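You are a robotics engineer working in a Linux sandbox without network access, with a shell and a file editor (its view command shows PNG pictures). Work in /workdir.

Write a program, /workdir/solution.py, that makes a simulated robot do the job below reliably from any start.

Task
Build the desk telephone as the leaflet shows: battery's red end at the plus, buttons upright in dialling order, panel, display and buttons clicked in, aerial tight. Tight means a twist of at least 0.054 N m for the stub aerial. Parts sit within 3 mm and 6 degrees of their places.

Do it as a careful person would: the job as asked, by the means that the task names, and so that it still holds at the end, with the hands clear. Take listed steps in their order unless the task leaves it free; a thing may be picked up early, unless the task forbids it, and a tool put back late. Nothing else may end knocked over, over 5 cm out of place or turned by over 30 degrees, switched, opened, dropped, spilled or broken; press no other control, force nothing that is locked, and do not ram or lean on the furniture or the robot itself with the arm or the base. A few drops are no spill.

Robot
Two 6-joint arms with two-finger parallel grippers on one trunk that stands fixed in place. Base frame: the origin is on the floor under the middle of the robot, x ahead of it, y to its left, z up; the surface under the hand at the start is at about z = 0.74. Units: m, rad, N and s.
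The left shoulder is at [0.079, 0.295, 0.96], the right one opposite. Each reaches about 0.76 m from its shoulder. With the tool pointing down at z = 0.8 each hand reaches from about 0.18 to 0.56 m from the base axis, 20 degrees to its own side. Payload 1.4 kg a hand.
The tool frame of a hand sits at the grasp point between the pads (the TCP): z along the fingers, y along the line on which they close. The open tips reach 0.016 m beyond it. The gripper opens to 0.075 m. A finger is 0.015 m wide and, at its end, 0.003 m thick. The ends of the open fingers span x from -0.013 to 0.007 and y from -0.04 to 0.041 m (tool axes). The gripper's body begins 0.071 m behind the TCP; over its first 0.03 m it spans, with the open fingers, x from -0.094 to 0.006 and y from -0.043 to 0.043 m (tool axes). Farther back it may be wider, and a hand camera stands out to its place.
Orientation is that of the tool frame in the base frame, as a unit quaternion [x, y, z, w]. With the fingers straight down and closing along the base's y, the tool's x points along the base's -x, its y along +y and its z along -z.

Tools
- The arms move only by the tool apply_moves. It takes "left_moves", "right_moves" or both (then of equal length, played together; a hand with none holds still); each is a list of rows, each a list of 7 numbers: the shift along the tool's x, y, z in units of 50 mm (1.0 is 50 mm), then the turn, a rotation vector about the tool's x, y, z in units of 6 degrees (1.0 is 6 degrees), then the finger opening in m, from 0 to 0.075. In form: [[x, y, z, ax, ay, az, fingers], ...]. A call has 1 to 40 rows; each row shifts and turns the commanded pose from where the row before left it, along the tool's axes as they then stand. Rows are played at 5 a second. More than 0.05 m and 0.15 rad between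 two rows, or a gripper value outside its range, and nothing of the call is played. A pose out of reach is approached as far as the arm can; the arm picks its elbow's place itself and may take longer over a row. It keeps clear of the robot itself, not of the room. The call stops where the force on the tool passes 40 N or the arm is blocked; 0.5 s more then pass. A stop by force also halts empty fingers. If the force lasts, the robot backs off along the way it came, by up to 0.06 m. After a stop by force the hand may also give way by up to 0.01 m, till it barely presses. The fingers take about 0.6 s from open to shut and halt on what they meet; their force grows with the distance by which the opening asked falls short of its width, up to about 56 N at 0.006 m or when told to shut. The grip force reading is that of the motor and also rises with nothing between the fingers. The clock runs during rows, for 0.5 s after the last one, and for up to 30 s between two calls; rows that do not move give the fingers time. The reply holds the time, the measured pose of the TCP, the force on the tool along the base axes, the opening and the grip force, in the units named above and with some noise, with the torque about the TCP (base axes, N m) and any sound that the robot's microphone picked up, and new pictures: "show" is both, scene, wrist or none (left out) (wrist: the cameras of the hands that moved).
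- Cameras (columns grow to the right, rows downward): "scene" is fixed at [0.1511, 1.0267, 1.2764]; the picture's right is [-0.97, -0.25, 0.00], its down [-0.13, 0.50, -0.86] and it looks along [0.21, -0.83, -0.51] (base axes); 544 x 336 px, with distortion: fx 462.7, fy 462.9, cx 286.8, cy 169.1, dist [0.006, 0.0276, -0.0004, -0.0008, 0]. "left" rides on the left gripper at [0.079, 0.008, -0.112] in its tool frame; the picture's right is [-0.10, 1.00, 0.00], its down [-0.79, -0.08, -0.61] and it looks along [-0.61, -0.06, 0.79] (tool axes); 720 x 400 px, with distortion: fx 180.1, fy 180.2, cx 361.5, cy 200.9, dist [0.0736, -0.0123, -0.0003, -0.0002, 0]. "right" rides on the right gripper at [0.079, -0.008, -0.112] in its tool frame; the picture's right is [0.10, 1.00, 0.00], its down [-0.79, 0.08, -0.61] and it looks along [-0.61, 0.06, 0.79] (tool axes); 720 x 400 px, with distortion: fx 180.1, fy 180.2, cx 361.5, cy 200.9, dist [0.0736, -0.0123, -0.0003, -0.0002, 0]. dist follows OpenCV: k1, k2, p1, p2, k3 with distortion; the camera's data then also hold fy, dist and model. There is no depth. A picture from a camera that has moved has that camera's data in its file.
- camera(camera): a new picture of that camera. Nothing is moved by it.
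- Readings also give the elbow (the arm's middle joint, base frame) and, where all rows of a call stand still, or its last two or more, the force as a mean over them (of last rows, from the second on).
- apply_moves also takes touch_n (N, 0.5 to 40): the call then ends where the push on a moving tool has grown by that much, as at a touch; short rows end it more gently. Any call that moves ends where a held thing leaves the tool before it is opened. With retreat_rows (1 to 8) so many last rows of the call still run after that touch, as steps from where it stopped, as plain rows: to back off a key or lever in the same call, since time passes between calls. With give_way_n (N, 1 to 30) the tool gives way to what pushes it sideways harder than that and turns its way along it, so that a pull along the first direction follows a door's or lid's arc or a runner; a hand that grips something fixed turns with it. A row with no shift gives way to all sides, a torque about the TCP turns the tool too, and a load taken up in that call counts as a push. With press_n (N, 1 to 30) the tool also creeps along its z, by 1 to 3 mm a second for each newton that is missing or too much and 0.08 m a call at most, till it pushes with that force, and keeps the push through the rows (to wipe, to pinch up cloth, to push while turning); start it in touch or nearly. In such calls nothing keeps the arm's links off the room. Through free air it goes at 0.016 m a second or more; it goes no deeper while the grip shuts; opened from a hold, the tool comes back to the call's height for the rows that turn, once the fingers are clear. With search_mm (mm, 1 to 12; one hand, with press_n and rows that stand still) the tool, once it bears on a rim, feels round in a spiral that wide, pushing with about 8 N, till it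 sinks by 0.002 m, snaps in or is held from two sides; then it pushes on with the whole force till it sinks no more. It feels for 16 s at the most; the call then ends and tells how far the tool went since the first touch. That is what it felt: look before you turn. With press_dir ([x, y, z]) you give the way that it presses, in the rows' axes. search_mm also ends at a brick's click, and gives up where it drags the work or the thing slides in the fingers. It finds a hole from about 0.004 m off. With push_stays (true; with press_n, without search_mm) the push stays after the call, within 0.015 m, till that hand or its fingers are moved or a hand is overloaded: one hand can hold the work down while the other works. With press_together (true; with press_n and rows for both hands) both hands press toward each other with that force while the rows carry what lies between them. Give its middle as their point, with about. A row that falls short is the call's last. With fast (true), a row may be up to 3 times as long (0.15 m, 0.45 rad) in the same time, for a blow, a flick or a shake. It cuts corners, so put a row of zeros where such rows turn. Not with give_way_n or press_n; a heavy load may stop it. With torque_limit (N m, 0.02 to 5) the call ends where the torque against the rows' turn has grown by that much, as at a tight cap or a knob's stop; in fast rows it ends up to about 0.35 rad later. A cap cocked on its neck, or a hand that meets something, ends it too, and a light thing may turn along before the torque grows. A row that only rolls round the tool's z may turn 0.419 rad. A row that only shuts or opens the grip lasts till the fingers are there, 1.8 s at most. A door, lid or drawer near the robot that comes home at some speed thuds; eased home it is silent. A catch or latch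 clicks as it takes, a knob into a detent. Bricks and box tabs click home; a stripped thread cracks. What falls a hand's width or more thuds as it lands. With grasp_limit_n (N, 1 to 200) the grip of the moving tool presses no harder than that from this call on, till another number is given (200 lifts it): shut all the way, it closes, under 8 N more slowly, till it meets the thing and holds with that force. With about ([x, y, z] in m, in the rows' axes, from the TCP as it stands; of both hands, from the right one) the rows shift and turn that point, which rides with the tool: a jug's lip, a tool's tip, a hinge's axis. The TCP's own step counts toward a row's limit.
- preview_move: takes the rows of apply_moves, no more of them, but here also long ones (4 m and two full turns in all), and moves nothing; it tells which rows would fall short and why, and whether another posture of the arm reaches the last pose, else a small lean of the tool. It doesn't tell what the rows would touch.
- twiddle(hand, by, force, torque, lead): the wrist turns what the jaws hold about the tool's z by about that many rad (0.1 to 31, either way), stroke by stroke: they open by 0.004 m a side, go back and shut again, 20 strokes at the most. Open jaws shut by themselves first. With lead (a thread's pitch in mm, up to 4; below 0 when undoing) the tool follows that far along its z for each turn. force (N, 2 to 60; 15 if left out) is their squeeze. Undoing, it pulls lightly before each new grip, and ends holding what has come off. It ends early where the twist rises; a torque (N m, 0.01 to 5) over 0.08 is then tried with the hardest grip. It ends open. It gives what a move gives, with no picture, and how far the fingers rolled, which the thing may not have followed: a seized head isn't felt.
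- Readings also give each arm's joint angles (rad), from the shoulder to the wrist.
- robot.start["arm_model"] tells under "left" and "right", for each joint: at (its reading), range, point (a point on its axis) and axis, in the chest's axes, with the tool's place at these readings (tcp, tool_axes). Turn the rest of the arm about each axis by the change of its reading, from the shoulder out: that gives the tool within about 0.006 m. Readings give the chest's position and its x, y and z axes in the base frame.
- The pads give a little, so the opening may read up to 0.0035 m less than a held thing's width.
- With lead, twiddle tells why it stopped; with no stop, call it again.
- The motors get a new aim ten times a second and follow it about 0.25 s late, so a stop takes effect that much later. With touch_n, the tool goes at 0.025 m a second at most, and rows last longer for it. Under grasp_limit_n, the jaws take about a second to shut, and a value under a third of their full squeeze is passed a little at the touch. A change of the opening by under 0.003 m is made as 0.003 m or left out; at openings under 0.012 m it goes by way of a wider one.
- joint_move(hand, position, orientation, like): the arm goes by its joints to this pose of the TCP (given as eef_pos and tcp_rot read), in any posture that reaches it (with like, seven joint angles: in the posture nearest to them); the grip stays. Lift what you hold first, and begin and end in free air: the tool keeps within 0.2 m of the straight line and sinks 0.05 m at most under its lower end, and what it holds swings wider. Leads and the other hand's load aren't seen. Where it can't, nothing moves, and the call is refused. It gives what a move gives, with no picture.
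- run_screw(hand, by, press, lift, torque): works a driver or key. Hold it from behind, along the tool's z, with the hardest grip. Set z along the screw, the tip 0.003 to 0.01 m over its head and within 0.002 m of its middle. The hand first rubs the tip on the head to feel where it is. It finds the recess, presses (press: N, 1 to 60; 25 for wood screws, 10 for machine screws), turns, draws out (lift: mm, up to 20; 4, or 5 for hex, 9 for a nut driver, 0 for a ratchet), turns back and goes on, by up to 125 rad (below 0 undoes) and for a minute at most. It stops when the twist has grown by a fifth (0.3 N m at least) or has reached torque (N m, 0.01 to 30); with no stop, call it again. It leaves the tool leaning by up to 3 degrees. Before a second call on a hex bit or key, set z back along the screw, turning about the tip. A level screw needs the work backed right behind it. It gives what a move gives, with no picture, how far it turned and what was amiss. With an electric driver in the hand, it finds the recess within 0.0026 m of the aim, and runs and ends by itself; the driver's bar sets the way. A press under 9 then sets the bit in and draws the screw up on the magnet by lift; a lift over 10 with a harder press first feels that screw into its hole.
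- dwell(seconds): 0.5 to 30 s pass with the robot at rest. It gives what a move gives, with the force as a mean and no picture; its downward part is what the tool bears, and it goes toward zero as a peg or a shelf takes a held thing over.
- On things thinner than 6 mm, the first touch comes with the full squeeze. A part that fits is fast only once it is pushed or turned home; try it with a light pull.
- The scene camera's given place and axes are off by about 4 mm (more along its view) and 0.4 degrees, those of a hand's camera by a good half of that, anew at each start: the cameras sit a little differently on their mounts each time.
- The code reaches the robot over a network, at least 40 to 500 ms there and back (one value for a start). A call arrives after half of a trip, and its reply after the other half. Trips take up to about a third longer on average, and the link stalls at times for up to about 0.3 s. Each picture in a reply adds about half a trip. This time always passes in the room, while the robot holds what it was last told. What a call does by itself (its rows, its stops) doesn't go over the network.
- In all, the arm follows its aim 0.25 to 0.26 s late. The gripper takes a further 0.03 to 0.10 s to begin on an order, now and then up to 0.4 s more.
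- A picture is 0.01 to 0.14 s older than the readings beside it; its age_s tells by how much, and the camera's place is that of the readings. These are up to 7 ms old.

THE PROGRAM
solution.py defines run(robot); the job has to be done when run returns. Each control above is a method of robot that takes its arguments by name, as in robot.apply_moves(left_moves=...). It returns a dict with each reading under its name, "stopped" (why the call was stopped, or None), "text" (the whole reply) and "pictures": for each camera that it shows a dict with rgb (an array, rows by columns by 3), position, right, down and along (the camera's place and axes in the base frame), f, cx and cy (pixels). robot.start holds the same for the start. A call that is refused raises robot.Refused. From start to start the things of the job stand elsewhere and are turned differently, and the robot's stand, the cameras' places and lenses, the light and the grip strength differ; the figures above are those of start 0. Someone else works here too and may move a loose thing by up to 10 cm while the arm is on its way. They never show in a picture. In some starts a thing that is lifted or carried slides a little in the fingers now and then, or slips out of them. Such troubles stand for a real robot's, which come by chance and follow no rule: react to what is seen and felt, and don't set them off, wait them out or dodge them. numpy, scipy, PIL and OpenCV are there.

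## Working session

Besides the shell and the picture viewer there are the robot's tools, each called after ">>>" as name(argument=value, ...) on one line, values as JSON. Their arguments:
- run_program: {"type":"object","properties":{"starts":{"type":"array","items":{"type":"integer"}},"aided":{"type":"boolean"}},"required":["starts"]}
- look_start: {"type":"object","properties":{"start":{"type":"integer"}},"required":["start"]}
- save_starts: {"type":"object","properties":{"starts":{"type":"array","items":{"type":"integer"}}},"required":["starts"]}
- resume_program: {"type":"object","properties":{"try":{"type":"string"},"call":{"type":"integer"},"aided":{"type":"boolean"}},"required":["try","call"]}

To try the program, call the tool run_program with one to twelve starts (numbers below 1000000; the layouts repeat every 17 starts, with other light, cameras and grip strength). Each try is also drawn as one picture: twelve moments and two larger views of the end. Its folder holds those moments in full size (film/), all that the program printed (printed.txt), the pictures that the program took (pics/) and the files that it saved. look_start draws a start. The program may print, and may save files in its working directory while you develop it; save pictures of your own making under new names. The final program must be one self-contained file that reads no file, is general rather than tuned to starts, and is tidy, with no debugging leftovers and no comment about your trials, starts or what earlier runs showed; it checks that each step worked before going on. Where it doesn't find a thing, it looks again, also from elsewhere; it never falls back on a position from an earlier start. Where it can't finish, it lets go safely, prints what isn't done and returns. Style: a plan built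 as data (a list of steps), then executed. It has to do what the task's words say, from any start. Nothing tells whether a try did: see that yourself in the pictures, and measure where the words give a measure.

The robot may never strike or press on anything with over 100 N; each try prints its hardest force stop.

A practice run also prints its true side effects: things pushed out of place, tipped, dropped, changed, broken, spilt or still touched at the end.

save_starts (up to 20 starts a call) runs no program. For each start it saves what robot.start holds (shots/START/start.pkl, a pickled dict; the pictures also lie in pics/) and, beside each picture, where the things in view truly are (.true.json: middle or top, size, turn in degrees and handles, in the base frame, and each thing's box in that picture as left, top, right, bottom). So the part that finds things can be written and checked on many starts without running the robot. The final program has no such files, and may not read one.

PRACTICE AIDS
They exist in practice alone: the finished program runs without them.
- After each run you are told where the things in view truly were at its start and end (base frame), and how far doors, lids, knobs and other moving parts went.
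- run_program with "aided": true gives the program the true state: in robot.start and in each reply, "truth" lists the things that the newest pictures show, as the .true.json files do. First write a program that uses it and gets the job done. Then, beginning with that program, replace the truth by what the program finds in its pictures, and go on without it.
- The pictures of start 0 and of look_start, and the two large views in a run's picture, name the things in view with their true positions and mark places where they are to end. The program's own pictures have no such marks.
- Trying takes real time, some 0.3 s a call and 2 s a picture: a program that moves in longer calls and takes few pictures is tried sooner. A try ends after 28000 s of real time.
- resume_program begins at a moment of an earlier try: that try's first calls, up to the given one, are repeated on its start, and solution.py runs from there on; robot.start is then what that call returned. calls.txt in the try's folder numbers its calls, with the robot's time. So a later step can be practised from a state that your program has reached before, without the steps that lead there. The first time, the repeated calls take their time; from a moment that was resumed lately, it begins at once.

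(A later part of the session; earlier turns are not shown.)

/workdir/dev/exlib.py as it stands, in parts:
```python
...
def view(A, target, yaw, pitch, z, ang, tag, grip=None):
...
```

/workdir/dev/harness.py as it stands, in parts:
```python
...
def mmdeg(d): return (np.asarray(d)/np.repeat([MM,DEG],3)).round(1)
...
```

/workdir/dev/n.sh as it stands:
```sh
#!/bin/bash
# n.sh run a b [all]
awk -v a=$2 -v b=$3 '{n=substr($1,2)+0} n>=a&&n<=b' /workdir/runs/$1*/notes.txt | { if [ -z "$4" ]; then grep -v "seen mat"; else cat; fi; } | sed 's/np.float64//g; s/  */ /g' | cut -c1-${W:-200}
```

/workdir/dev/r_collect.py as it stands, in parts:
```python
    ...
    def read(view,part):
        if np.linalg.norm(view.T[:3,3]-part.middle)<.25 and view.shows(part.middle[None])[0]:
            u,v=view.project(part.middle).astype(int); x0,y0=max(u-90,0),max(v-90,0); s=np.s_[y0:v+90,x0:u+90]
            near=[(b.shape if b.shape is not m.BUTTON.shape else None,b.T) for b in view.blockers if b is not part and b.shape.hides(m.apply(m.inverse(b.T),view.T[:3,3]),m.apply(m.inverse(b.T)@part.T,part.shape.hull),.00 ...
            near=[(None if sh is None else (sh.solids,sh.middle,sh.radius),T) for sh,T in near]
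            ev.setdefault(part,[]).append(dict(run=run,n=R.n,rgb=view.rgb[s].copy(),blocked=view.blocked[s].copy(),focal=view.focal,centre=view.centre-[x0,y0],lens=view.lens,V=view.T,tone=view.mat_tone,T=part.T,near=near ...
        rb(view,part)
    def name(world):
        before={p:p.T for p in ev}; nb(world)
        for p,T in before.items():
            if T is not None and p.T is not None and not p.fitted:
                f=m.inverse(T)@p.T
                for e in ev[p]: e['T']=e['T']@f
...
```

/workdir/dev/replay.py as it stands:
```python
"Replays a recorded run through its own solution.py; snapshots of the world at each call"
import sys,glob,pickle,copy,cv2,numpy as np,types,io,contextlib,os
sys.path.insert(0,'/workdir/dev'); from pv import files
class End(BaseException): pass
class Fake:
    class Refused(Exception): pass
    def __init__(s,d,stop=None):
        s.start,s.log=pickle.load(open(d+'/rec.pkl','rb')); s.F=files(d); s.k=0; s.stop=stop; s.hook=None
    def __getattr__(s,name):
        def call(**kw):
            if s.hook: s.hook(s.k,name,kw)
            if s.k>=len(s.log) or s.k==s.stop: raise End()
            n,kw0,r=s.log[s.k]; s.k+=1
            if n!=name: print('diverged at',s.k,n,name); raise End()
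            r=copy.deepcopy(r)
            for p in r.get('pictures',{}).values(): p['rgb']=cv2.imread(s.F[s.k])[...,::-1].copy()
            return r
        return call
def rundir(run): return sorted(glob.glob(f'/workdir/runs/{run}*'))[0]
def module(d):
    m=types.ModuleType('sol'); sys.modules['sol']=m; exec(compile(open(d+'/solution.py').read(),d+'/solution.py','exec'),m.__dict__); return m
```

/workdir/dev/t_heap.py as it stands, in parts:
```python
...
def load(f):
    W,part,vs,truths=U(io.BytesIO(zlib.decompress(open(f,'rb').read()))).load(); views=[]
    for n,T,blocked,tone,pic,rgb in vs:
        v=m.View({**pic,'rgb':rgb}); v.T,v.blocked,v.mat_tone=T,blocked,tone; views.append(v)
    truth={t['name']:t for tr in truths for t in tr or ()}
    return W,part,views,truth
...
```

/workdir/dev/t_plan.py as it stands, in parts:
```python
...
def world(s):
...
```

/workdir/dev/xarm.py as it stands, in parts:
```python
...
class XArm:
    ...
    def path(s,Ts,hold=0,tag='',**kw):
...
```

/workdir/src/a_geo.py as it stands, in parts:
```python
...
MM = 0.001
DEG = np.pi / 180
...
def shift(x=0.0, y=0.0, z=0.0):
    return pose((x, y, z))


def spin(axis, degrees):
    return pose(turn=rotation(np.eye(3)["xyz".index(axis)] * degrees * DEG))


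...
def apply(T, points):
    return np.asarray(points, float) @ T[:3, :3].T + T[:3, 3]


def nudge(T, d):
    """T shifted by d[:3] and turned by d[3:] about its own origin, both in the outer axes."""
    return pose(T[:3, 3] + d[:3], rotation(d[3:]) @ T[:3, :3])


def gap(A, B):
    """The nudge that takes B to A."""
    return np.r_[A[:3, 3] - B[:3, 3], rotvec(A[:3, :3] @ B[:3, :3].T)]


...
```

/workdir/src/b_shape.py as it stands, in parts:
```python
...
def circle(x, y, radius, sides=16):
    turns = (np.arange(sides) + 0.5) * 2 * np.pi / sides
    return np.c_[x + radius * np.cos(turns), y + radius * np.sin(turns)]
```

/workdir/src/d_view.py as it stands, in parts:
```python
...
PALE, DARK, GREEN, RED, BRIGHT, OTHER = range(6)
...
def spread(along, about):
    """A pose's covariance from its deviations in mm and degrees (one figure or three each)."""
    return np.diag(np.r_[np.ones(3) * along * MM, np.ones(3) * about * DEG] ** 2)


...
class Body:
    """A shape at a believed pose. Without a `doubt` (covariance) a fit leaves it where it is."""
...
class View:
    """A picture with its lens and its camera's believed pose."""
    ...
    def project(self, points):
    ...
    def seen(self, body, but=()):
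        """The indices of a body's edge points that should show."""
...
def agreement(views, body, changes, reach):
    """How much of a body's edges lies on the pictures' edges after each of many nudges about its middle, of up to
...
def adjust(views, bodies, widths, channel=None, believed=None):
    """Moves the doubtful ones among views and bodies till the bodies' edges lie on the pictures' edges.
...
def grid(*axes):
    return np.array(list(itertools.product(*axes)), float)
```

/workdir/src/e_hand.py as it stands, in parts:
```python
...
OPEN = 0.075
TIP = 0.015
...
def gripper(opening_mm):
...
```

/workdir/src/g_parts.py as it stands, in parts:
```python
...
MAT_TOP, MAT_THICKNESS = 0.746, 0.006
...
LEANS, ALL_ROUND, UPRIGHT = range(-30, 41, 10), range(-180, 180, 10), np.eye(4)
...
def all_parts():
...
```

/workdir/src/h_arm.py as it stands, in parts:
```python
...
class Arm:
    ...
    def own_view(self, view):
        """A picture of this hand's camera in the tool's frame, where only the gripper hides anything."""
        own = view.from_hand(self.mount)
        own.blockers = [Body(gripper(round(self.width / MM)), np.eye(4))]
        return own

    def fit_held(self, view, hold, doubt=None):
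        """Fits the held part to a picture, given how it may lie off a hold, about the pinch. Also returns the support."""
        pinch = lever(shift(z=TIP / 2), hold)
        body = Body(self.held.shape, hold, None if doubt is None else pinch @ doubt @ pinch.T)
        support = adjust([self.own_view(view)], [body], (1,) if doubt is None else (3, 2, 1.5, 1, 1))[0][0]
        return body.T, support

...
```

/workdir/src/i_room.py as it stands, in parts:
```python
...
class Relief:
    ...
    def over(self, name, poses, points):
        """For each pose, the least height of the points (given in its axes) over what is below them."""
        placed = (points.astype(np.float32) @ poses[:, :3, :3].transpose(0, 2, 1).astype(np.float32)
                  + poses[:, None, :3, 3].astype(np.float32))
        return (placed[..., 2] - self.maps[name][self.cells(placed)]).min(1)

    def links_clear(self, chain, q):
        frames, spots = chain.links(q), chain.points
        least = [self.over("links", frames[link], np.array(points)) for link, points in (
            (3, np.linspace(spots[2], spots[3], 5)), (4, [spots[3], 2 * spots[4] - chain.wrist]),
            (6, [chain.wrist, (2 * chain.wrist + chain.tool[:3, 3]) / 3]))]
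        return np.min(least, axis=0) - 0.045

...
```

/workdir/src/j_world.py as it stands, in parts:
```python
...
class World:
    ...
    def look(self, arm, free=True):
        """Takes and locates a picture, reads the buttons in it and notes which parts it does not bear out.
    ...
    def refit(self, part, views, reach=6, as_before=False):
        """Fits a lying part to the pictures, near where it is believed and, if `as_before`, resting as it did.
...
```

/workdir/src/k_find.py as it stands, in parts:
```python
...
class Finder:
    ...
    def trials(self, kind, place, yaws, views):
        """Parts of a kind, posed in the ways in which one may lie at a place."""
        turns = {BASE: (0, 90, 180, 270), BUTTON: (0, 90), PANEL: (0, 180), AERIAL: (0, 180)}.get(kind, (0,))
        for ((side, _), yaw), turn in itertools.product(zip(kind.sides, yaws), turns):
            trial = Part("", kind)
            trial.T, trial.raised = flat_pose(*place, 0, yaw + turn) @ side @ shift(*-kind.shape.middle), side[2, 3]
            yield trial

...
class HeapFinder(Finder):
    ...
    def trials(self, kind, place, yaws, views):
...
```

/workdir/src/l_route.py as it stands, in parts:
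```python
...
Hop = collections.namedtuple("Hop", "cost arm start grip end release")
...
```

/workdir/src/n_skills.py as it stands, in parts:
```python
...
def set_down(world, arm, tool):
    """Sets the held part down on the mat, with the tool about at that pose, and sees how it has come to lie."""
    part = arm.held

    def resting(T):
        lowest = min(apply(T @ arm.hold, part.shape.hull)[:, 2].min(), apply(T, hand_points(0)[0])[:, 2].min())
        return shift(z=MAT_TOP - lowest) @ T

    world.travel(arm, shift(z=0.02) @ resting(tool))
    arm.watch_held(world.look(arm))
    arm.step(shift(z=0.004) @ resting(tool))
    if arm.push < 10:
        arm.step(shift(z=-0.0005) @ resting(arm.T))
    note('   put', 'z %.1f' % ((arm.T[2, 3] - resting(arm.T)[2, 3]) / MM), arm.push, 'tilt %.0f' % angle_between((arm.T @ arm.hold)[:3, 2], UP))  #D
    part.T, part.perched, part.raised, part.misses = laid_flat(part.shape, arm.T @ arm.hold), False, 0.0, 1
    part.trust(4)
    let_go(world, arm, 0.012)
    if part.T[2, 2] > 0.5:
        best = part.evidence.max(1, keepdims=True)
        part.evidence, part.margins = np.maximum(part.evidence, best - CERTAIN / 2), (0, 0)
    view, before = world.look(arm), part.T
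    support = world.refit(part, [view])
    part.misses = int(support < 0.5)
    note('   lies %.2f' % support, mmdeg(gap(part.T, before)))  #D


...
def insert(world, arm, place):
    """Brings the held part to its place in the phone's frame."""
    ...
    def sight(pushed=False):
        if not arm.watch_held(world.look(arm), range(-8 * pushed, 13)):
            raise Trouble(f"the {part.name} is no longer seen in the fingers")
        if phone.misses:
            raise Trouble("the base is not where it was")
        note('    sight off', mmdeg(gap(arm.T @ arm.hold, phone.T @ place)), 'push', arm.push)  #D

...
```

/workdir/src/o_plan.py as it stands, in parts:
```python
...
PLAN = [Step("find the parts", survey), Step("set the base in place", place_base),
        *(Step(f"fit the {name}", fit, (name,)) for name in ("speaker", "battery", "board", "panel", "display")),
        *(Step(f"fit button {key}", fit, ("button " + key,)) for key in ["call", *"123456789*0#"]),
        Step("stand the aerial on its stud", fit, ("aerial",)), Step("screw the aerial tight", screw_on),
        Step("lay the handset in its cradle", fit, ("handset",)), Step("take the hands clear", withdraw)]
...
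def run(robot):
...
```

```bash
cd /workdir; export OMP_NUM_THREADS=1 OPENBLAS_NUM_THREADS=1; cat > /tmp/h2.py <<'E'
import sys; sys.path.insert(0,'/workdir/dev')
from replay import *
m=module('/workdir'); P=m.all_parts(); np.set_printoptions(precision=2,suppress=True,linewidth=200)
for n in (1073,1075):
    r=pickle.load(open('/tmp/h139_%d.pkl'%n,'rb'))
    class A(m.Arm):
        T=r['T']
        def __init__(s): s.held,s.hold,s.clearness,s.mount,s.width=P[r['name']],r['hold'],r['clear'],r['mount'],r['width']
    a=A(); view=m.View(r['pic']); own=a.own_view(view)
    downward = np.r_[-a.T[2, :3] * [1, 0, 1], 0, 0, 0] * m.MM
    doubt = m.spread(0.3, [0.4, 2, 0.4]) + 4 * np.outer(downward, downward)
    body=m.Body(a.held.shape,a.hold)
    sc,am=m.agreement([own],body,np.outer(range(13),downward),12); print(sc/am)
    for s in range(13):
        g=m.nudge(a.hold,s*downward); h,sup=a.fit_held(view,g,doubt+m.spread([.7,0,.7],0)); print(s,'%.2f'%a.fit_held(view,g)[1],'%.2f'%sup,m.mmdeg(m.gap(h,a.hold)))
    im=cv2.resize(view.rgb[...,::-1],None,fx=2,fy=2,interpolation=cv2.INTER_CUBIC)
    for T,c in ((a.hold,(0,0,255)),(m.nudge(a.hold,6.6*downward),(0,255,0))):
        b=m.Body(a.held.shape,T)
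        for p in own.project(m.apply(T,b.shape.points[own.seen(b)])): cv2.circle(im,tuple(((p+.5)*2-.5).round().astype(int)),1,c,-1)
    cv2.imwrite('/tmp/a.png',im)
E
python /tmp/h2.py
```

```text
[0.41 0.38 0.44 0.5  0.55 0.56 0.58 0.59 0.53 0.5  0.45 0.37 0.33]
0 0.32 0.53 [-0.9 -0.2 -0.9  0.  -1.9 -0.3]
1 0.34 0.55 [ 0.3 -0.1  2.7  0.2  1.3 -0.5]
2 0.38 0.56 [ 0.3 -0.1  2.9  0.2  1.5 -0.4]
3 0.45 0.58 [ 0.4 -0.1  3.2  0.1  1.8 -0.4]
4 0.51 0.59 [ 0.4 -0.2  3.3  0.2  1.9 -0.4]
5 0.54 0.59 [ 0.4 -0.2  3.4  0.2  1.9 -0.4]
6 0.54 0.59 [ 0.4 -0.2  3.4  0.2  1.9 -0.4]
7 0.54 0.58 [ 0.6 -0.2  3.6  0.2  2.  -0.3]
8 0.50 0.60 [-0.4  0.1  5.9  0.  -0.9  0. ]
9 0.45 0.60 [-0.4  0.   6.   0.  -0.9  0. ]
10 0.38 0.60 [-0.4  0.   6.   0.  -0.9  0. ]
11 0.32 0.60 [-0.3 -0.   6.2  0.1 -0.7  0.1]
12 0.28 0.60 [-0.4  0.   6.1  0.  -0.8  0.1]
[0.43 0.44 0.46 0.49 0.51 0.55 0.57 0.58 0.52 0.49 0.46 0.38 0.34]
0 0.32 0.56 [-0.8 -0.3 -2.1 -0.1 -1.7 -0.5]
1 0.37 0.59 [ 0.1 -0.2  3.7  0.2  0.8 -0.3]
2 0.40 0.60 [ 0.3 -0.2  4.   0.2  1.1 -0.3]
3 0.42 0.61 [ 0.4 -0.2  4.3  0.2  1.4 -0.2]
4 0.47 0.61 [ 0.4 -0.3  4.4  0.3  1.5 -0.2]
5 0.52 0.61 [ 0.4 -0.3  4.4  0.3  1.4 -0.2]
6 0.55 0.61 [ 0.4 -0.3  4.5  0.3  1.4 -0.2]
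7 0.55 0.61 [ 0.4 -0.3  4.5  0.3  1.4 -0.2]
8 0.51 0.61 [ 0.5 -0.3  4.6  0.3  1.5 -0.2]
9 0.47 0.61 [ 0.5 -0.3  4.7  0.3  1.6 -0.2]
10 0.40 0.59 [-0.3 -0.   6.2  0.1 -0.6  0. ]
11 0.33 0.59 [-0.3 -0.   6.3  0.1 -0.6  0.1]
12 0.28 0.56 [-0.3 -0.   6.4  0.1 -0.6  0. ]
```

View /tmp/a.png

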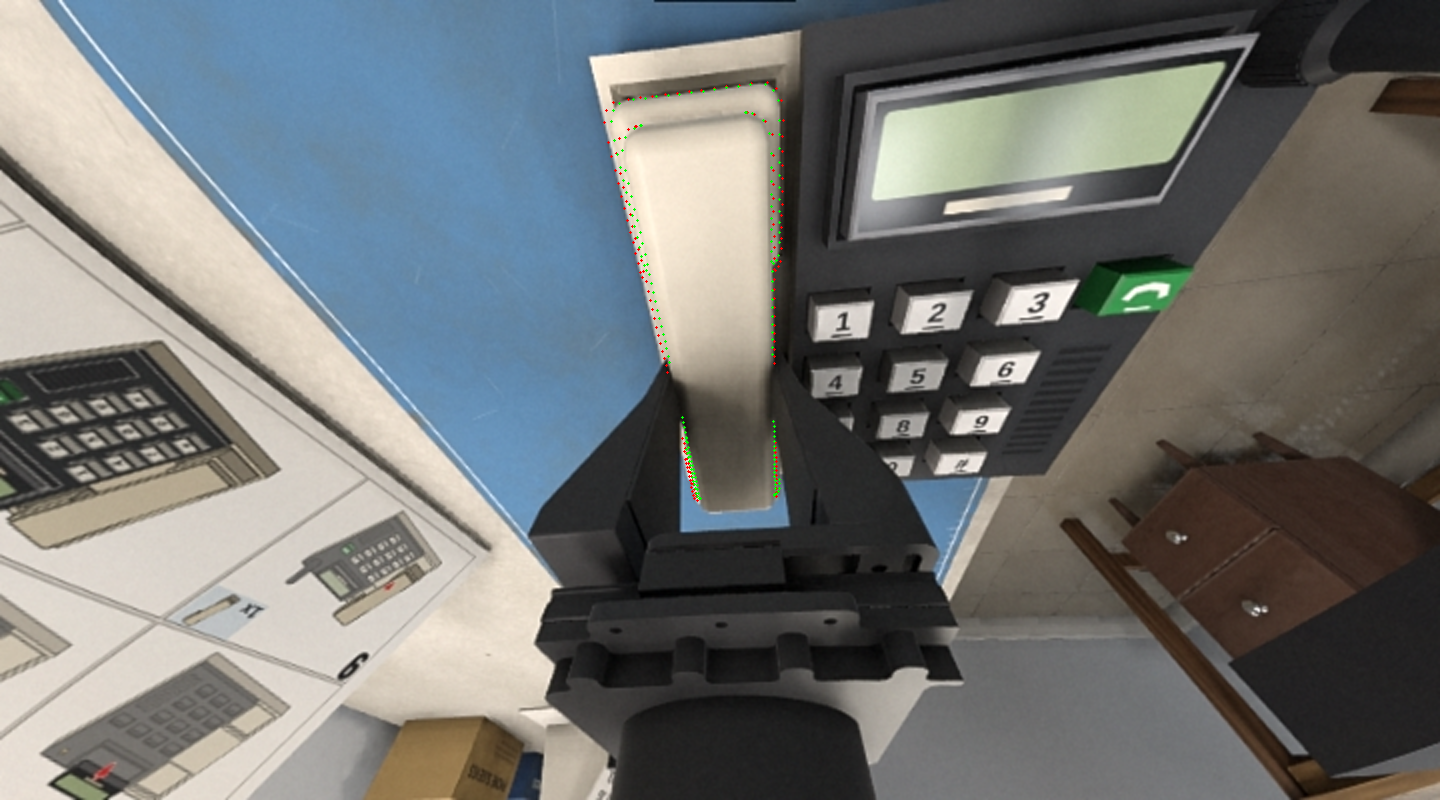

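```bash
cd /workdir; cat src/*.py | grep -v '#D$' > /tmp/final.py; wc /tmp/final.py; awk 'length>120{print FILENAME": "FNR": "length}' /tmp/final.py; python -m pyflakes /tmp/final.py 2>&1 | head; python - <<'E'
import ast,collections
src=open('/tmp/final.py').read(); t=ast.parse(src)
# unused locals
for f in ast.walk(t):
    if isinstance(f,ast.FunctionDef):
        st=set(); ld=set()
        for n in ast.walk(f):
            if isinstance(n,ast.Name): (st if isinstance(n.ctx,ast.Store) else ld).add(n.id)
        args={a.arg for a in f.args.args}
        u=(st|args)-ld-{'_','self'}
        if u: print(f.name,u)
names=collections.Counter()
for n in ast.walk(t):
    if isinstance(n,ast.Name) and isinstance(n.ctx,ast.Load): names[n.id]+=1
    if isinstance(n,ast.Attribute) and isinstance(n.ctx,ast.Load): names[n.attr]+=1
for n in ast.walk(t):
    if isinstance(n,(ast.FunctionDef,ast.ClassDef)) and not names[n.name] and not n.name.startswith('__'): print('unused def',n.name)
    if isinstance(n,ast.Attribute) and isinstance(n.ctx,ast.Store) and not names[n.attr]: print('unused attr',n.attr)
for n in t.body:
    if isinstance(n,ast.Assign):
        for k in ast.walk(n):
            if isinstance(k,ast.Name) and isinstance(k.ctx,ast.Store) and not names[k.id]: print('unused global',k.id)
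    if isinstance(n,(ast.Import,ast.ImportFrom)):
        for a in n.names:
            if not names[a.asname or a.name]: print('unused import',a.name)
E
grep -n "note\|mmdeg\|extra\|robot\.n\b" /tmp/final.py; head -5 /tmp/final.py
```

```text
  2551  16100 129288 /tmp/final.py
/tmp/final.py: 359: 122
/tmp/final.py: 431: 121
/tmp/final.py: 443: 122
/tmp/final.py: 466: 123
/tmp/final.py: 851: 122
/tmp/final.py: 888: 122
/tmp/final.py: 900: 121
/tmp/final.py: 1020: 122
/tmp/final.py: 1043: 121
/tmp/final.py: 1102: 121
/tmp/final.py: 1215: 121
/tmp/final.py: 1262: 124
/tmp/final.py: 1263: 125
/tmp/final.py: 1406: 124
/tmp/final.py: 1430: 122
/tmp/final.py: 1480: 124
/tmp/final.py: 1858: 121
/tmp/final.py: 1911: 126
python3.13: No module named pyflakes
set_down {'before'}
trials {'views'}
unused def run
1342:        """Fits a picture to the mat and the parts nearby at once, and notes in `view.support` how well it bears out
1372:        """Takes and locates a picture, reads the buttons in it and notes which parts it does not bear out.
import collections
import copy
import functools
import itertools
import re
```

```bash
cd /workdir; grep -n -v '#D$' src/*.py | awk -F: '{s=$0; sub(/^[^:]*:[^:]*:/,"",s); if (length(s)>120) print $1":"$2": "s}'
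```

```text
src/d_view.py:65:         """How far tones are pale, dark, green, red, pale or green, and anything but the mat's blue (on the last axis)."""
src/d_view.py:137:         profile = sum(cv2.remap(self.smooth if image is None else image, (spots + k * along[:, None]).astype(np.float32),
src/d_view.py:149:         place = offsets[5:-5] + np.clip(0.25 * (before - after) / np.minimum(before - 2 * here + after, -1e-6), -.25, .25)
src/d_view.py:172:             rates, amount = np.c_[found.rate, np.cross(found.points - body.middle, found.rate)], amount + found.share.sum()
src/g_parts.py:147:              @ spin("y", -pitch) @ shift(z=-TIP - back * MM), width * MM, cost) for flip in (0, 180) for pitch in pitches]
src/g_parts.py:184:                [((0, 0, 14), (10, 10, 0), OTHER), ((0, 0, 4), (22, 22, 0), OTHER)], [(UPRIGHT, 3)], range(0, 360, 15), 10)
src/g_parts.py:196:               [((0, 0, 8.5), (16, 10, 13), BRIGHT)], [(UPRIGHT, 17), (spin("x", 90), 14), (spin("y", 90), 20)], slack=20)
src/h_arm.py:68:         """Fits the held part to a picture, given how it may lie off a hold, about the pinch. Also returns the support."""
src/h_arm.py:91:                     options += [(score / amount, 0.006 * abs(pitch) + 0.01 * abs(slide), nudge(body.T, slide * downward))
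src/h_arm.py:153:         poses = np.array([nudge(T, np.r_[0, 0, 0, lean * DEG * sideways]) for lean in (0, -2, 2, -4, 4, -7, 7, -11, 11)])
src/i_room.py:52:         return np.min([self.over("fine" if fine else "coarse", tools, fingers), self.over("coarse", tools, body) - 0.004,
src/j_world.py:46:         trials = [Body(gripper(round(OPEN / MM)), shift(*guess * MM), spread(3, 0.25)) for guess in grid(*[(-4, 0, 4)] * 3)]
src/j_world.py:47:         fingers = max(trials, key=lambda trial: adjust(views, [trial], (4, 3, 2, 1.5, 1), believed={trial: np.eye(4)})[0][0])
src/j_world.py:191:         ways = (T, beyond.max() < 0.004), (aslant, reaches.min() < 0), (shift(z=-MAT_THICKNESS) @ T, reaches.min() > -0.004)
src/j_world.py:215:         for inward, rise in sorted(itertools.product((0, 0.03, 0.08), (0, 0.015, 0.03, 0.05, 0.08, 0.12, 0.17)), key=sum):
src/k_find.py:20:             weight = cv2.resize((0.04 * sight[..., 2] / np.linalg.norm(sight, axis=2) ** 3).astype(np.float32) ** 2, coarse)
src/l_route.py:51:         outline = apply(side, grid(*(np.linspace(a, b, 2 + int((b - a) / 0.02)) for a, b in zip(shape.low, shape.high))))
src/l_route.py:104:     return Hop(total.min(), arms[a], starts[twin], grip, ends[a, grip], releases[a, grip] if releases[a, grip] >= 0 else None)
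```

```bash
cd /workdir; dev/save.sh >/dev/null 2>&1; python - <<'E'
import re
def rep(f,a,b):
    p='src/'+f; s=open(p).read(); assert s.count(a)==1,(f,a,s.count(a)); open(p,'w').write(s.replace(a,b))
rep('a_geo.py','import collections\n','''"""Builds the desk telephone from its parts on the mat.

The hands' cameras find each part by fitting its edges to their pictures. The same pictures tell where the arms truly
are and how a held part sits in the fingers. `PLAN`, at the end, lists the steps; each one checks its own result and is
tried anew after trouble.
"""
import collections
''')
rep('d_view.py','''"""How far tones are pale, dark, green, red, pale or green, and anything but the mat's blue (on the last axis)."""''',
 '''"""How far tones are pale, dark, green, red, pale or green, and anything but the mat's blue (last axis)."""''')
rep('d_view.py','''        profile = sum(cv2.remap(self.smooth if image is None else image, (spots + k * along[:, None]).astype(np.float32),
                                None, cv2.INTER_CUBIC, borderMode=cv2.BORDER_REPLICATE) for k in (-1, 0, 1)) / 3
''','''        image = self.smooth if image is None else image
        profile = sum(cv2.remap(image, (spots + k * along[:, None]).astype(np.float32), None, cv2.INTER_CUBIC,
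                                borderMode=cv2.BORDER_REPLICATE) for k in (-1, 0, 1)) / 3
''')
rep('d_view.py','''        place = offsets[5:-5] + np.clip(0.25 * (before - after) / np.minimum(before - 2 * here + after, -1e-6), -.25, .25)
''','''        curvature = np.minimum(before - 2 * here + after, -1e-6)
        place = offsets[5:-5] + np.clip(0.25 * (before - after) / curvature, -0.25, 0.25)
''')
rep('d_view.py','''            rates, amount = np.c_[found.rate, np.cross(found.points - body.middle, found.rate)], amount + found.share.sum()
''','''            rates = np.c_[found.rate, np.cross(found.points - body.middle, found.rate)]
            amount = amount + found.share.sum()
''')
rep('g_parts.py','''@ shift(z=-TIP - back * MM), width * MM, cost) for flip in (0, 180) for pitch in pitches]''',
 '''@ shift(z=-TIP - back * MM), width * MM, cost)
            for flip in (0, 180) for pitch in pitches]''')
rep('g_parts.py','''((0, 0, 4), (22, 22, 0), OTHER)], [(UPRIGHT, 3)], range(0, 360, 15), 10)''','''((0, 0, 4), (22, 22, 0), OTHER)], [(UPRIGHT, 3)],
               range(0, 360, 15), slack=10)''')
rep('g_parts.py','''(spin("y", 90), 20)], slack=20)''','''(spin("y", 90), 20)],
              slack=20)''')
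rep('h_arm.py','''"""Fits the held part to a picture, given how it may lie off a hold, about the pinch. Also returns the support."""''',
 '''"""The hold that fits a picture, given how far it may be off about the pinch, and the picture's support."""''')
rep('h_arm.py','''                    options += [(score / amount, 0.006 * abs(pitch) + 0.01 * abs(slide), nudge(body.T, slide * downward))
                                for score, slide in zip(scores, slides)]
''','''                    options += [(score / amount, 0.006 * abs(pitch) + 0.01 * abs(slide),
                                 nudge(body.T, slide * downward)) for score, slide in zip(scores, slides)]
''')
rep('h_arm.py','''        poses = np.array([nudge(T, np.r_[0, 0, 0, lean * DEG * sideways]) for lean in (0, -2, 2, -4, 4, -7, 7, -11, 11)])
''','''        poses = np.array([nudge(T, np.r_[0, 0, 0, lean * DEG * sideways])
                          for lean in (0, -2, 2, -4, 4, -7, 7, -11, 11)])
''')
rep('i_room.py','''        return np.min([self.over("fine" if fine else "coarse", tools, fingers), self.over("coarse", tools, body) - 0.004,
                       self.links_clear(arm.chain, q), off_stand], axis=0)''','''        return np.min([self.over("fine" if fine else "coarse", tools, fingers),
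                       self.over("coarse", tools, body) - 0.004, self.links_clear(arm.chain, q), off_stand], axis=0)''')
rep('j_world.py','''        trials = [Body(gripper(round(OPEN / MM)), shift(*guess * MM), spread(3, 0.25)) for guess in grid(*[(-4, 0, 4)] * 3)]
        fingers = max(trials, key=lambda trial: adjust(views, [trial], (4, 3, 2, 1.5, 1), believed={trial: np.eye(4)})[0][0])
''','''        trials = [Body(gripper(round(OPEN / MM)), shift(*guess * MM), spread(3, 0.25))
                  for guess in grid(*[(-4, 0, 4)] * 3)]
        supports = [adjust(views, [trial], (4, 3, 2, 1.5, 1), believed={trial: np.eye(4)})[0][0] for trial in trials]
        fingers = trials[np.argmax(supports)]
''')
rep('j_world.py','''        ways = (T, beyond.max() < 0.004), (aslant, reaches.min() < 0), (shift(z=-MAT_THICKNESS) @ T, reaches.min() > -0.004)
''','''        ways = [(T, beyond.max() < 0.004), (aslant, reaches.min() < 0),
                (shift(z=-MAT_THICKNESS) @ T, reaches.min() > -0.004)]
''')
rep('j_world.py','''        for inward, rise in sorted(itertools.product((0, 0.03, 0.08), (0, 0.015, 0.03, 0.05, 0.08, 0.12, 0.17)), key=sum):
''','''        detours = itertools.product((0, 0.03, 0.08), (0, 0.015, 0.03, 0.05, 0.08, 0.12, 0.17))
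        for inward, rise in sorted(detours, key=sum):
''')
rep('k_find.py','''            weight = cv2.resize((0.04 * sight[..., 2] / np.linalg.norm(sight, axis=2) ** 3).astype(np.float32) ** 2, coarse)
''','''            nearness = (0.04 * sight[..., 2] / np.linalg.norm(sight, axis=2) ** 3).astype(np.float32)
            weight = cv2.resize(nearness ** 2, coarse)
''')
rep('l_route.py','''        outline = apply(side, grid(*(np.linspace(a, b, 2 + int((b - a) / 0.02)) for a, b in zip(shape.low, shape.high))))
        outline = np.unique(np.round(outline * [1, 1, 0], 4), axis=0)
''','''        bulk = grid(*(np.linspace(a, b, 2 + int((b - a) / 0.02)) for a, b in zip(shape.low, shape.high)))
        outline = np.unique(np.round(apply(side, bulk) * [1, 1, 0], 4), axis=0)
''')
rep('l_route.py','''    return Hop(total.min(), arms[a], starts[twin], grip, ends[a, grip], releases[a, grip] if releases[a, grip] >= 0 else None)
''','''    release = releases[a, grip] if releases[a, grip] >= 0 else None
    return Hop(total.min(), arms[a], starts[twin], grip, ends[a, grip], release)
''')
rep('n_skills.py','''    view, before = world.look(arm), part.T
    support = world.refit(part, [view])
    part.misses = int(support < 0.5)
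''','''    before = part.T  #D
    support = world.refit(part, [world.look(arm)])
    part.misses = int(support < 0.5)
''')
E
cat src/*.py | grep -v '#D$' > /tmp/final.py; awk 'length>120{print FILENAME": "FNR": "length}' /tmp/final.py; dev/mk.sh; cat > /tmp/same.py <<'E'
import sys; sys.path.insert(0,'/workdir/dev')
from replay import *
d=rundir(sys.argv[1]); F=Fake(d)
m=types.ModuleType('sol'); exec(compile(open('/tmp/final.py').read(),'final','exec'),m.__dict__)
worst=[0,0]
def hook(k,name,kw):
    if k<len(F.log):
        for key,v in kw.items():
            if key.endswith('moves'):
                a,b=np.array(v),np.array(F.log[k][1].get(key,[]))
                e=abs(a-b).max() if a.shape==b.shape else 99
                if e>worst[0]: worst[:]=e,k
F.hook=hook
try: m.run(F)
except End: print('End')
print(sys.argv[1],F.k,len(F.log),worst)
E
export OMP_NUM_THREADS=1 OPENBLAS_NUM_THREADS=1; (timeout 560 python /tmp/same.py 040_start139 > /tmp/s1.txt 2>&1 &  timeout 560 python /tmp/same.py 040_start144 > /tmp/s2.txt 2>&1; wait); cat /tmp/s1.txt /tmp/s2.txt
```

```text
Looking for the display.
Trouble on the way to lay the handset in its cradle: the handset does not go in.
The telephone is built.
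040_start139 1218 1218 [0, 0]
Trouble on the way to fit the panel: the panel is not where it was.
Looking for the panel.
Looking for the display.
Looking for the aerial.
The telephone is built.
040_start144 891 891 [0, 0]
```

>>> run_program(starts=[146,147,149,150,151,152])

```text
start 146: the program ran to its end; ended at 2104 s after 948 calls; force stops 0; side effects: none; picture: runs/041_start146/film.png
truly, at the start (base frame, m): telephone base middle [0.537, 0.127, 0.758], turned -156.0 degrees; phone cell pack middle [0.344, 0.19, 0.752], turned -85.0 degrees; round loudspeaker middle [0.36, 0.52, 0.753], turned 74.0 degrees; main circuit board middle [0.598, -0.075, 0.759], turned -90.0 degrees; cordless handset middle [0.539, 0.538, 0.762], turned 12.0 degrees; keypad panel middle [0.465, 0.33, 0.758], turned -90.0 degrees; display unit middle [0.569, -0.279, 0.755], turned -39.0 degrees; number one button middle [0.348, -0.175, 0.753], turned -110.0 degrees; number two button middle [0.462, -0.082, 0.754], turned -86.0 degrees; number three button middle [0.358, -0.082, 0.754], turned -91.0 degrees; number four button middle [0.474, -0.212, 0.753], turned 77.0 degrees; number five button middle [0.41, -0.082, 0.754], turned -97.0 degrees; number six button middle [0.514, -0.03, 0.754], turned -82.0 degrees; call button middle [0.396, -0.027, 0.753], turned 70.0 degrees; number seven button middle [0.462, -0.134, 0.754], turned -96.0 degrees; number eight button middle [0.313, -0.062, 0.753], turned 121.0 degrees
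truly, at the end (base frame, m): telephone base middle [0.482, 0.161, 0.758], turned -180.0 degrees; cordless handset middle [0.548, 0.16, 0.78], turned -180.0 degrees; keypad panel middle [0.453, 0.161, 0.778], turned 180.0 degrees; display unit middle [0.467, 0.101, 0.789], turned -180.0 degrees; number one button middle [0.503, 0.147, 0.781], turned 180.0 degrees; number two button middle [0.471, 0.147, 0.781], turned 179.0 degrees; number three button middle [0.439, 0.147, 0.781], turned 180.0 degrees; number four button middle [0.503, 0.174, 0.781], turned 180.0 degrees; number five button middle [0.471, 0.174, 0.781], turned -180.0 degrees; number six button middle [0.439, 0.174, 0.781], turned 179.0 degrees; call button middle [0.407, 0.147, 0.781], turned -179.0 degrees; number seven button middle [0.503, 0.201, 0.781], turned -179.0 degrees; number eight button middle [0.471, 0.201, 0.781], turned 180.0 degrees; number nine button middle [0.439, 0.201, 0.781], turned -180.0 degrees; star button middle [0.503, 0.228, 0.781], turned 179.0 degrees; number zero button middle [0.471, 0.228, 0.781], turned 180.0 degrees
The telephone is built.
calls 948 cpu 174 MB 906

start 147: the program ran to its end; ended at 1761 s after 893 calls; force stops 0; side effects: none; picture: runs/041_start147/film.png
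truly, at the start (base frame, m): telephone base middle [0.415, 0.03, 0.758], turned -90.0 degrees; phone cell pack middle [0.382, 0.407, 0.752], turned -17.0 degrees; round loudspeaker middle [0.275, 0.406, 0.753], turned -179.0 degrees; main circuit board middle [0.548, -0.175, 0.759], turned -90.0 degrees; cordless handset middle [0.509, 0.404, 0.764], turned 8.0 degrees; keypad panel middle [0.373, 0.236, 0.758], turned -93.0 degrees; display unit middle [0.519, -0.308, 0.755], turned -144.0 degrees; number one button middle [0.308, -0.286, 0.754], turned -94.0 degrees; number two button middle [0.432, -0.178, 0.753], turned -5.0 degrees; number three button middle [0.29, -0.184, 0.753], turned 8.0 degrees; number four button middle [0.412, -0.286, 0.754], turned -89.0 degrees; number five button middle [0.36, -0.182, 0.754], turned -97.0 degrees; number six button middle [0.49, -0.157, 0.753], turned -173.0 degrees; call button middle [0.354, -0.105, 0.753], turned -111.0 degrees; number seven button middle [0.396, -0.213, 0.753], turned 159.0 degrees; number eight button middle [0.262, -0.103, 0.753], turned 153.0 degrees
truly, at the end (base frame, m): telephone base middle [0.395, 0.022, 0.758], turned -120.0 degrees; cordless handset middle [0.428, 0.079, 0.78], turned -120.0 degrees; keypad panel middle [0.381, -0.003, 0.778], turned -120.0 degrees; display unit middle [0.439, -0.021, 0.789], turned -120.0 degrees; number one button middle [0.418, 0.033, 0.781], turned -120.0 degrees; number two button middle [0.402, 0.006, 0.781], turned -120.0 degrees; number three button middle [0.386, -0.022, 0.781], turned -120.0 degrees; number four button middle [0.394, 0.047, 0.781], turned -121.0 degrees; number five button middle [0.378, 0.019, 0.781], turned -121.0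 degrees; number six button middle [0.362, -0.009, 0.781], turned -120.0 degrees; call button middle [0.37, -0.05, 0.781], turned -121.0 degrees; number seven button middle [0.371, 0.06, 0.781], turned -121.0 degrees; number eight button middle [0.355, 0.033, 0.781], turned -120.0 degrees; number nine button middle [0.339, 0.005, 0.781], turned -120.0 degrees; star button middle [0.348, 0.074, 0.781], turned -120.0 degrees; number zero button middle [0.332, 0.046, 0.781], turned -120.0 degrees
Trouble on the way to fit button call: the button call does not click in.
The telephone is built.
calls 893 cpu 182 MB 845

start 149: the program ran to its end; ended at 1924 s after 954 calls; force stops 0; side effects: none; picture: runs/041_start149/film.png
truly, at the start (base frame, m): telephone base middle [0.381, 0.049, 0.758], turned 90.0 degrees; phone cell pack middle [0.349, 0.463, 0.751], turned -146.0 degrees; round loudspeaker middle [0.261, 0.201, 0.753], turned 6.0 degrees; main circuit board middle [0.548, -0.175, 0.759], turned -90.0 degrees; cordless handset middle [0.478, 0.464, 0.762], turned 134.0 degrees; keypad panel middle [0.415, 0.23, 0.758], turned -90.0 degrees; display unit middle [0.546, -0.364, 0.755], turned -174.0 degrees; number one button middle [0.308, -0.286, 0.754], turned -94.0 degrees; number two button middle [0.412, -0.182, 0.754], turned -86.0 degrees; number three button middle [0.308, -0.182, 0.754], turned -91.0 degrees; number four button middle [0.412, -0.286, 0.754], turned -89.0 degrees; number five button middle [0.377, -0.211, 0.753], turned -104.0 degrees; number six button middle [0.463, -0.099, 0.753], turned 167.0 degrees; call button middle [0.341, -0.113, 0.753], turned -74.0 degrees; number seven button middle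 [0.434, -0.229, 0.753], turned -69.0 degrees; number eight button middle [0.261, -0.09, 0.753], turned -58.0 degrees
truly, at the end (base frame, m): telephone base middle [0.387, 0.057, 0.758], turned 87.0 degrees; cordless handset middle [0.382, -0.009, 0.78], turned 87.0 degrees; keypad panel middle [0.388, 0.086, 0.778], turned 86.0 degrees; display unit middle [0.328, 0.076, 0.789], turned 86.0 degrees; number one button middle [0.371, 0.037, 0.781], turned 87.0 degrees; number two button middle [0.373, 0.069, 0.781], turned 87.0 degrees; number three button middle [0.375, 0.101, 0.781], turned 87.0 degrees; number four button middle [0.398, 0.035, 0.781], turned 87.0 degrees; number five button middle [0.4, 0.067, 0.781], turned 86.0 degrees; number six button middle [0.402, 0.099, 0.781], turned 86.0 degrees; call button middle [0.377, 0.133, 0.781], turned 86.0 degrees; number seven button middle [0.425, 0.034, 0.781], turned 86.0 degrees; number eight button middle [0.427, 0.066, 0.781], turned 86.0 degrees; number nine button middle [0.429, 0.098, 0.781], turned 86.0 degrees; star button middle [0.452, 0.032, 0.781], turned 85.0 degrees; number zero button middle [0.454, 0.064, 0.781], turned 86.0 degrees
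The telephone is built.
calls 954 cpu 202 MB 881

start 150: the program ran to its end; ended at 1671 s after 775 calls; force stops 0; side effects: none; picture: runs/041_start150/film.png
truly, at the start (base frame, m): telephone base middle [0.415, -0.02, 0.758], turned -90.0 degrees; phone cell pack middle [0.262, 0.241, 0.752], turned 52.0 degrees; round loudspeaker middle [0.262, 0.149, 0.753], turned 30.0 degrees; main circuit board middle [0.548, -0.225, 0.759], turned -90.0 degrees; cordless handset middle [0.415, 0.298, 0.764], turned -90.0 degrees; keypad panel middle [0.415, 0.18, 0.758], turned -90.0 degrees; display unit middle [0.4, -0.428, 0.755], turned 118.0 degrees; number one button middle [0.308, -0.336, 0.754], turned -94.0 degrees; number two button middle [0.412, -0.232, 0.754], turned -86.0 degrees; number three button middle [0.308, -0.232, 0.754], turned -91.0 degrees; number four button middle [0.407, -0.352, 0.753], turned 25.0 degrees; number five button middle [0.342, -0.221, 0.753], turned 27.0 degrees; number six button middle [0.458, -0.149, 0.753], turned -53.0 degrees; call button middle [0.341, -0.175, 0.753], turned 89.0 degrees; number seven button middle [0.441, -0.268, 0.753], turned 139.0 degrees; number eight button middle [0.303, -0.142, 0.753], turned -112.0 degrees
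truly, at the end (base frame, m): telephone base middle [0.398, -0.041, 0.758], turned -148.0 degrees; cordless handset middle [0.455, -0.006, 0.78], turned -148.0 degrees; keypad panel middle [0.374, -0.056, 0.778], turned -148.0 degrees; display unit middle [0.417, -0.1, 0.789], turned -148.0 degrees; number one button middle [0.424, -0.041, 0.781], turned -148.0 degrees; number two button middle [0.396, -0.058, 0.781], turned -148.0 degrees; number three button middle [0.369, -0.075, 0.781], turned -148.0 degrees; number four button middle [0.409, -0.019, 0.781], turned -148.0 degrees; number five button middle [0.382, -0.036, 0.781], turned -148.0 degrees; number six button middle [0.355, -0.052, 0.781], turned -148.0 degrees; call button middle [0.342, -0.092, 0.781], turned -148.0 degrees; number seven button middle [0.395, 0.004, 0.781], turned -148.0 degrees; number eight button middle [0.368, -0.013, 0.781], turned -148.0 degrees; number nine button middle [0.341, -0.03, 0.781], turned -148.0 degrees; star button middle [0.38, 0.027, 0.781], turned -149.0 degrees; number zero button middle [0.354, 0.01, 0.781], turned -148.0 degrees
The telephone is built.
calls 775 cpu 162 MB 843

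start 151: the program ran to its end; ended at 2021 s after 1015 calls; force stops 0; side effects: none; picture: runs/041_start151/film.png
truly, at the start (base frame, m): telephone base middle [0.579, 0.118, 0.758], turned 0.0 degrees; phone cell pack middle [0.376, 0.539, 0.752], turned -13.0 degrees; round loudspeaker middle [0.391, 0.45, 0.753], turned -89.0 degrees; main circuit board middle [0.65, -0.077, 0.759], turned -90.0 degrees; cordless handset middle [0.516, 0.446, 0.764], turned -90.0 degrees; keypad panel middle [0.516, 0.328, 0.758], turned -90.0 degrees; display unit middle [0.619, -0.264, 0.755], turned 52.0 degrees; number one button middle [0.41, -0.189, 0.754], turned -94.0 degrees; number two button middle [0.514, -0.084, 0.754], turned -86.0 degrees; number three button middle [0.41, -0.085, 0.754], turned -91.0 degrees; number four button middle [0.484, -0.201, 0.753], turned -49.0 degrees; number five button middle [0.444, -0.072, 0.753], turned -77.0 degrees; number six button middle [0.566, -0.032, 0.754], turned -82.0 degrees; call button middle [0.462, -0.032, 0.754], turned -87.0 degrees; number seven button middle [0.515, -0.154, 0.753], turned 164.0 degrees; number eight button middle [0.394, 0.051, 0.753], turned -78.0 degrees
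truly, at the end (base frame, m): telephone base middle [0.505, 0.151, 0.758], turned 173.0 degrees; cordless handset middle [0.571, 0.142, 0.78], turned 174.0 degrees; keypad panel middle [0.477, 0.154, 0.778], turned 173.0 degrees; display unit middle [0.483, 0.093, 0.789], turned 174.0 degrees; number one button middle [0.525, 0.134, 0.781], turned 173.0 degrees; number two button middle [0.493, 0.138, 0.781], turned 174.0 degrees; number three button middle [0.461, 0.142, 0.781], turned 173.0 degrees; number four button middle [0.528, 0.161, 0.781], turned 173.0 degrees; number five button middle [0.496, 0.165, 0.781], turned 173.0 degrees; number six button middle [0.464, 0.168, 0.781], turned 173.0 degrees; call button middle [0.429, 0.145, 0.781], turned 174.0 degrees; number seven button middle [0.531, 0.188, 0.781], turned 174.0 degrees; number eight button middle [0.499, 0.192, 0.781], turned 174.0 degrees; number nine button middle [0.467, 0.195, 0.781], turned 174.0 degrees; star button middle [0.534, 0.215, 0.781], turned 173.0 degrees; number zero button middle [0.502, 0.218, 0.781], turned 174.0 degrees
Trouble on the way to fit button call: the button call sits badly in the fingers.
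Trouble on the way to fit button 2: the button 2 sits badly in the fingers.
The telephone is built.
calls 1015 cpu 176 MB 877

start 152: the program ran to its end; ended at 1828 s after 948 calls; force stops 0; side effects: none; picture: runs/041_start152/film.png
truly, at the start (base frame, m): telephone base middle [0.577, -0.048, 0.758], turned 94.0 degrees; phone cell pack middle [0.563, 0.42, 0.75], turned -3.0 degrees; round loudspeaker middle [0.395, 0.308, 0.753], turned -19.0 degrees; main circuit board middle [0.648, -0.225, 0.759], turned -90.0 degrees; cordless handset middle [0.515, 0.298, 0.764], turned -90.0 degrees; keypad panel middle [0.515, 0.18, 0.758], turned -90.0 degrees; display unit middle [0.624, -0.439, 0.755], turned 141.0 degrees; number one button middle [0.408, -0.336, 0.754], turned -94.0 degrees; number two button middle [0.549, -0.234, 0.753], turned 129.0 degrees; number three button middle [0.379, -0.243, 0.753], turned -11.0 degrees; number four button middle [0.546, -0.319, 0.753], turned 165.0 degrees; number five button middle [0.46, -0.232, 0.754], turned -97.0 degrees; number six button middle [0.564, -0.194, 0.753], turned -79.0 degrees; call button middle [0.46, -0.18, 0.754], turned -87.0 degrees; number seven button middle [0.488, -0.294, 0.753], turned -86.0 degrees; number eight button middle [0.376, -0.096, 0.753], turned 140.0 degrees
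truly, at the end (base frame, m): telephone base middle [0.481, -0.02, 0.758], turned -166.0 degrees; cordless handset middle [0.545, -0.004, 0.78], turned -166.0 degrees; keypad panel middle [0.452, -0.027, 0.778], turned -166.0 degrees; display unit middle [0.48, -0.082, 0.789], turned -166.0 degrees; number one button middle [0.504, -0.029, 0.781], turned -166.0 degrees; number two button middle [0.473, -0.037, 0.781], turned -166.0 degrees; number three button middle [0.442, -0.044, 0.781], turned -166.0 degrees; number four button middle [0.498, -0.003, 0.781], turned -166.0 degrees; number five button middle [0.467, -0.01, 0.781], turned -167.0 degrees; number six button middle [0.436, -0.018, 0.781], turned -166.0 degrees; call button middle [0.411, -0.052, 0.781], turned -167.0 degrees; number seven button middle [0.492, 0.023, 0.781], turned -166.0 degrees; number eight button middle [0.46, 0.016, 0.781], turned -166.0 degrees; number nine button middle [0.429, 0.008, 0.781], turned -166.0 degrees; star button middle [0.485, 0.05, 0.781], turned -166.0 degrees; number zero button middle [0.454, 0.042, 0.781], turned -167.0 degrees
Trouble on the way to set the base in place: the base is not where it was.
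Looking for the base.
Trouble on the way to fit button 7: the button 7 sits badly in the fingers.
The telephone is built.
calls 948 cpu 173 MB 722
```

```bash
cd /workdir; grep -n "STEP fit button call\|STEP fit button 1\|TROUBLE" runs/041_start147/notes.txt; a=$(grep "STEP fit button call" runs/041_start147/notes.txt | sed 's/#//; s/ .*//'); b=$(grep "STEP fit button 1" runs/041_start147/notes.txt | sed 's/#//; s/ .*//'); W=150 dev/n.sh 041_start147 $a $b
```

```text
230:#179 STEP fit button call
287:#258 TROUBLE fit button call the button call does not click in
308:#285 STEP fit button 1
#179 done display 0.85 [-0.1 0.1 -1.1 -0.7 -0. 0.1] 1.1 ['snap']
#179 STEP fit button call
#181 check aerial 0.75 [-0.26 0.56 0.04]
#181 hop button call 2.74 15 [36. 24.]
#184 take button call left lean 38 sup 0.73 [-1.1 0. 0.2 -0.6 -1.3 -2.4]
#189 grip [ 0.1 0.6 0.8 -0.1 -0.4 -0.1] w 18.8 sup 0.77 [-1.5 -0.1 0.6 0. 0.1 -0. ] sz 0.57
#192 held 0.58 -> 0.70 [-0.2 0.1 0.9 -0. -0.2 0.1] 0.05
#194 put z -1.0 1.8 tilt 20
#198 lies 0.54 [-4.3 6.5 -0. -0.1 0. 4.2]
#200 study button call [6. 6.] 6 seen
#202 study button call [6. 6.] 6 seen
#205 study button 3 [24. 0.] 4 seen
#207 study button 3 [24. 0.] 3 seen
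#207 hop button call 0.10 None [6. 6.]
#209 take button call right lean 1 sup 0.78 [ 6.3 -2.5 -0.1 -0.3 0. -4. ]
#213 grip [-0.5 -0.3 -0.3 0.1 0.1 0.2] w 18.8 sup 0.58 [ 0.4 0.1 0.3 -0. -0.1 0. ] sz 0.50
#216 held 0.71 -> 0.85 [-0.8 0. 0.2 0. -2.7 -0. ] 0.07
#216 sight off [-2.6 -3.8 22.4 -0.7 0.4 -0. ] push -0.83
#218 held 0.69 -> 0.86 [-0.8 0. 0.1 -0.1 -2.9 0. ] 0.09
#218 sight off [ 1.8 1. 16.4 0.3 -0.4 -0. ] push 1.17
#221 settled in 3 [-0.3 -0.2 -0.5 0.4 -0.5 0.1]
#222 kin [ 0.1 -0.7 3.4 0.2 -0.4 0.1] 
#223 press 1.5 [-0.21, 0.28, 4.73] [365.3 -41.6 796.4] 
#224 press 3.0 [-0.82, -0.78, 6.19] [365.5 -41.5 796. ] 
#225 press 4.5 [-1.25, -0.29, 7.98] [365.7 -41.5 795.1] 
#226 held 0.56 -> 0.61 [-0.4 0. 0.2 -0. -1.5 0. ] 0.01
#226 sight off [ 0.2 0. -0.6 0.2 -0.7 0.1] push 8.6
#227 press 1.5 [-1.66, -0.3, 11.34] [365.7 -41.7 794.6] 
#228 press 3.0 [-1.67, 0.55, 14.4] [365.9 -42. 794.5] 
#233 done button call 0.85 [ 0.5 -0.1 -0.5 -0.7 -0.9 0.3] 0.7 []
#240 press 4.0 [0.95, -3.68, 10.56] [367.6 -41.4 804.5] 
#241 press 6.1 [0.33, -3.81, 13.04] [367.6 -41.3 804.2] 
#242 press 7.6 [-0.16, -4.19, 15.16] [367.8 -41.2 803.6] 
#243 press 9.1 [-0.87, -3.51, 17.2] [367.7 -41.1 803.2] 
#251 press 4.0 [-3.15, 4.09, 2.63] [365.9 -40.3 804.1] 
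#252 press 8.0 [-1.1, 0.44, 8.72] [365.5 -40.2 803.1] 
#253 press 12.0 [-0.81, -1.62, 15.57] [366. -39.8 802.5] 
#254 press 14.8 [-1.61, -0.89, 17.59] [366. -39.2 801.8] 
#255 press 16.9 [-1.23, -2.6, 20.76] [365.9 -39.1 801.5] 
#256 press 18.4 [-1.63, -2.51, 22.38] [365.9 -38.9 801.3] 
#257 press 19.9 [-1.99, -2.34, 23.46] [365.8 -38.7 801. ] 
#258 TROUBLE fit button call the button call does not click in
#262 study button call [0. 0.] 1 seen
#262 hop button call 0.07 None [12. 12.]
#265 take button call right lean 0 sup 0.86 [ 0.5 0.4 -0. -0.1 -0. 0.2]
#269 grip [ 0.2 -0.3 -0.8 0.1 -0.1 0.2] w 19.0 sup 0.51 [ 0.5 0.1 -0.1 -0. -0. 0. ] sz 0.35
#272 held 0.56 -> 0.82 [-1.2 0.1 -0.4 -0.1 -3.9 0.1] 0.27
#272 sight off [ 1.3 -0.2 22.2 -0.3 -0.6 0.8] push -0.03
#274 held 0.61 -> 0.85 [-1.1 0.1 -0.5 -0. -3.7 0. ] 0.24
#274 sight off [-2.2 -1.4 14. -0.3 0.8 0.3] push 1.13
#276 settled in 2 [ 0.2 0.2 0.6 0.2 -0.1 -0.2]
#277 kin [-0.6 0.5 1.4 0.2 0.1 -0.2] 
#278 press 2.2 [-0.18, -0.26, 2.93] [366.1 -41.3 796.9] 
#279 press 3.9 [-0.11, -0.75, 5.18] [365.1 -40.4 796.3] 
#280 press 5.4 [0.9, -0.69, 6.72] [365.1 -40.7 795.4] heard: snap
#285 done button call 0.81 [ 0.4 -0.1 -0.6 -0.9 -1.3 -0.3] 0.7 ['snap']
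#285 STEP fit button 1
#285 hop button 1 0.07 None [36. 36.]
```

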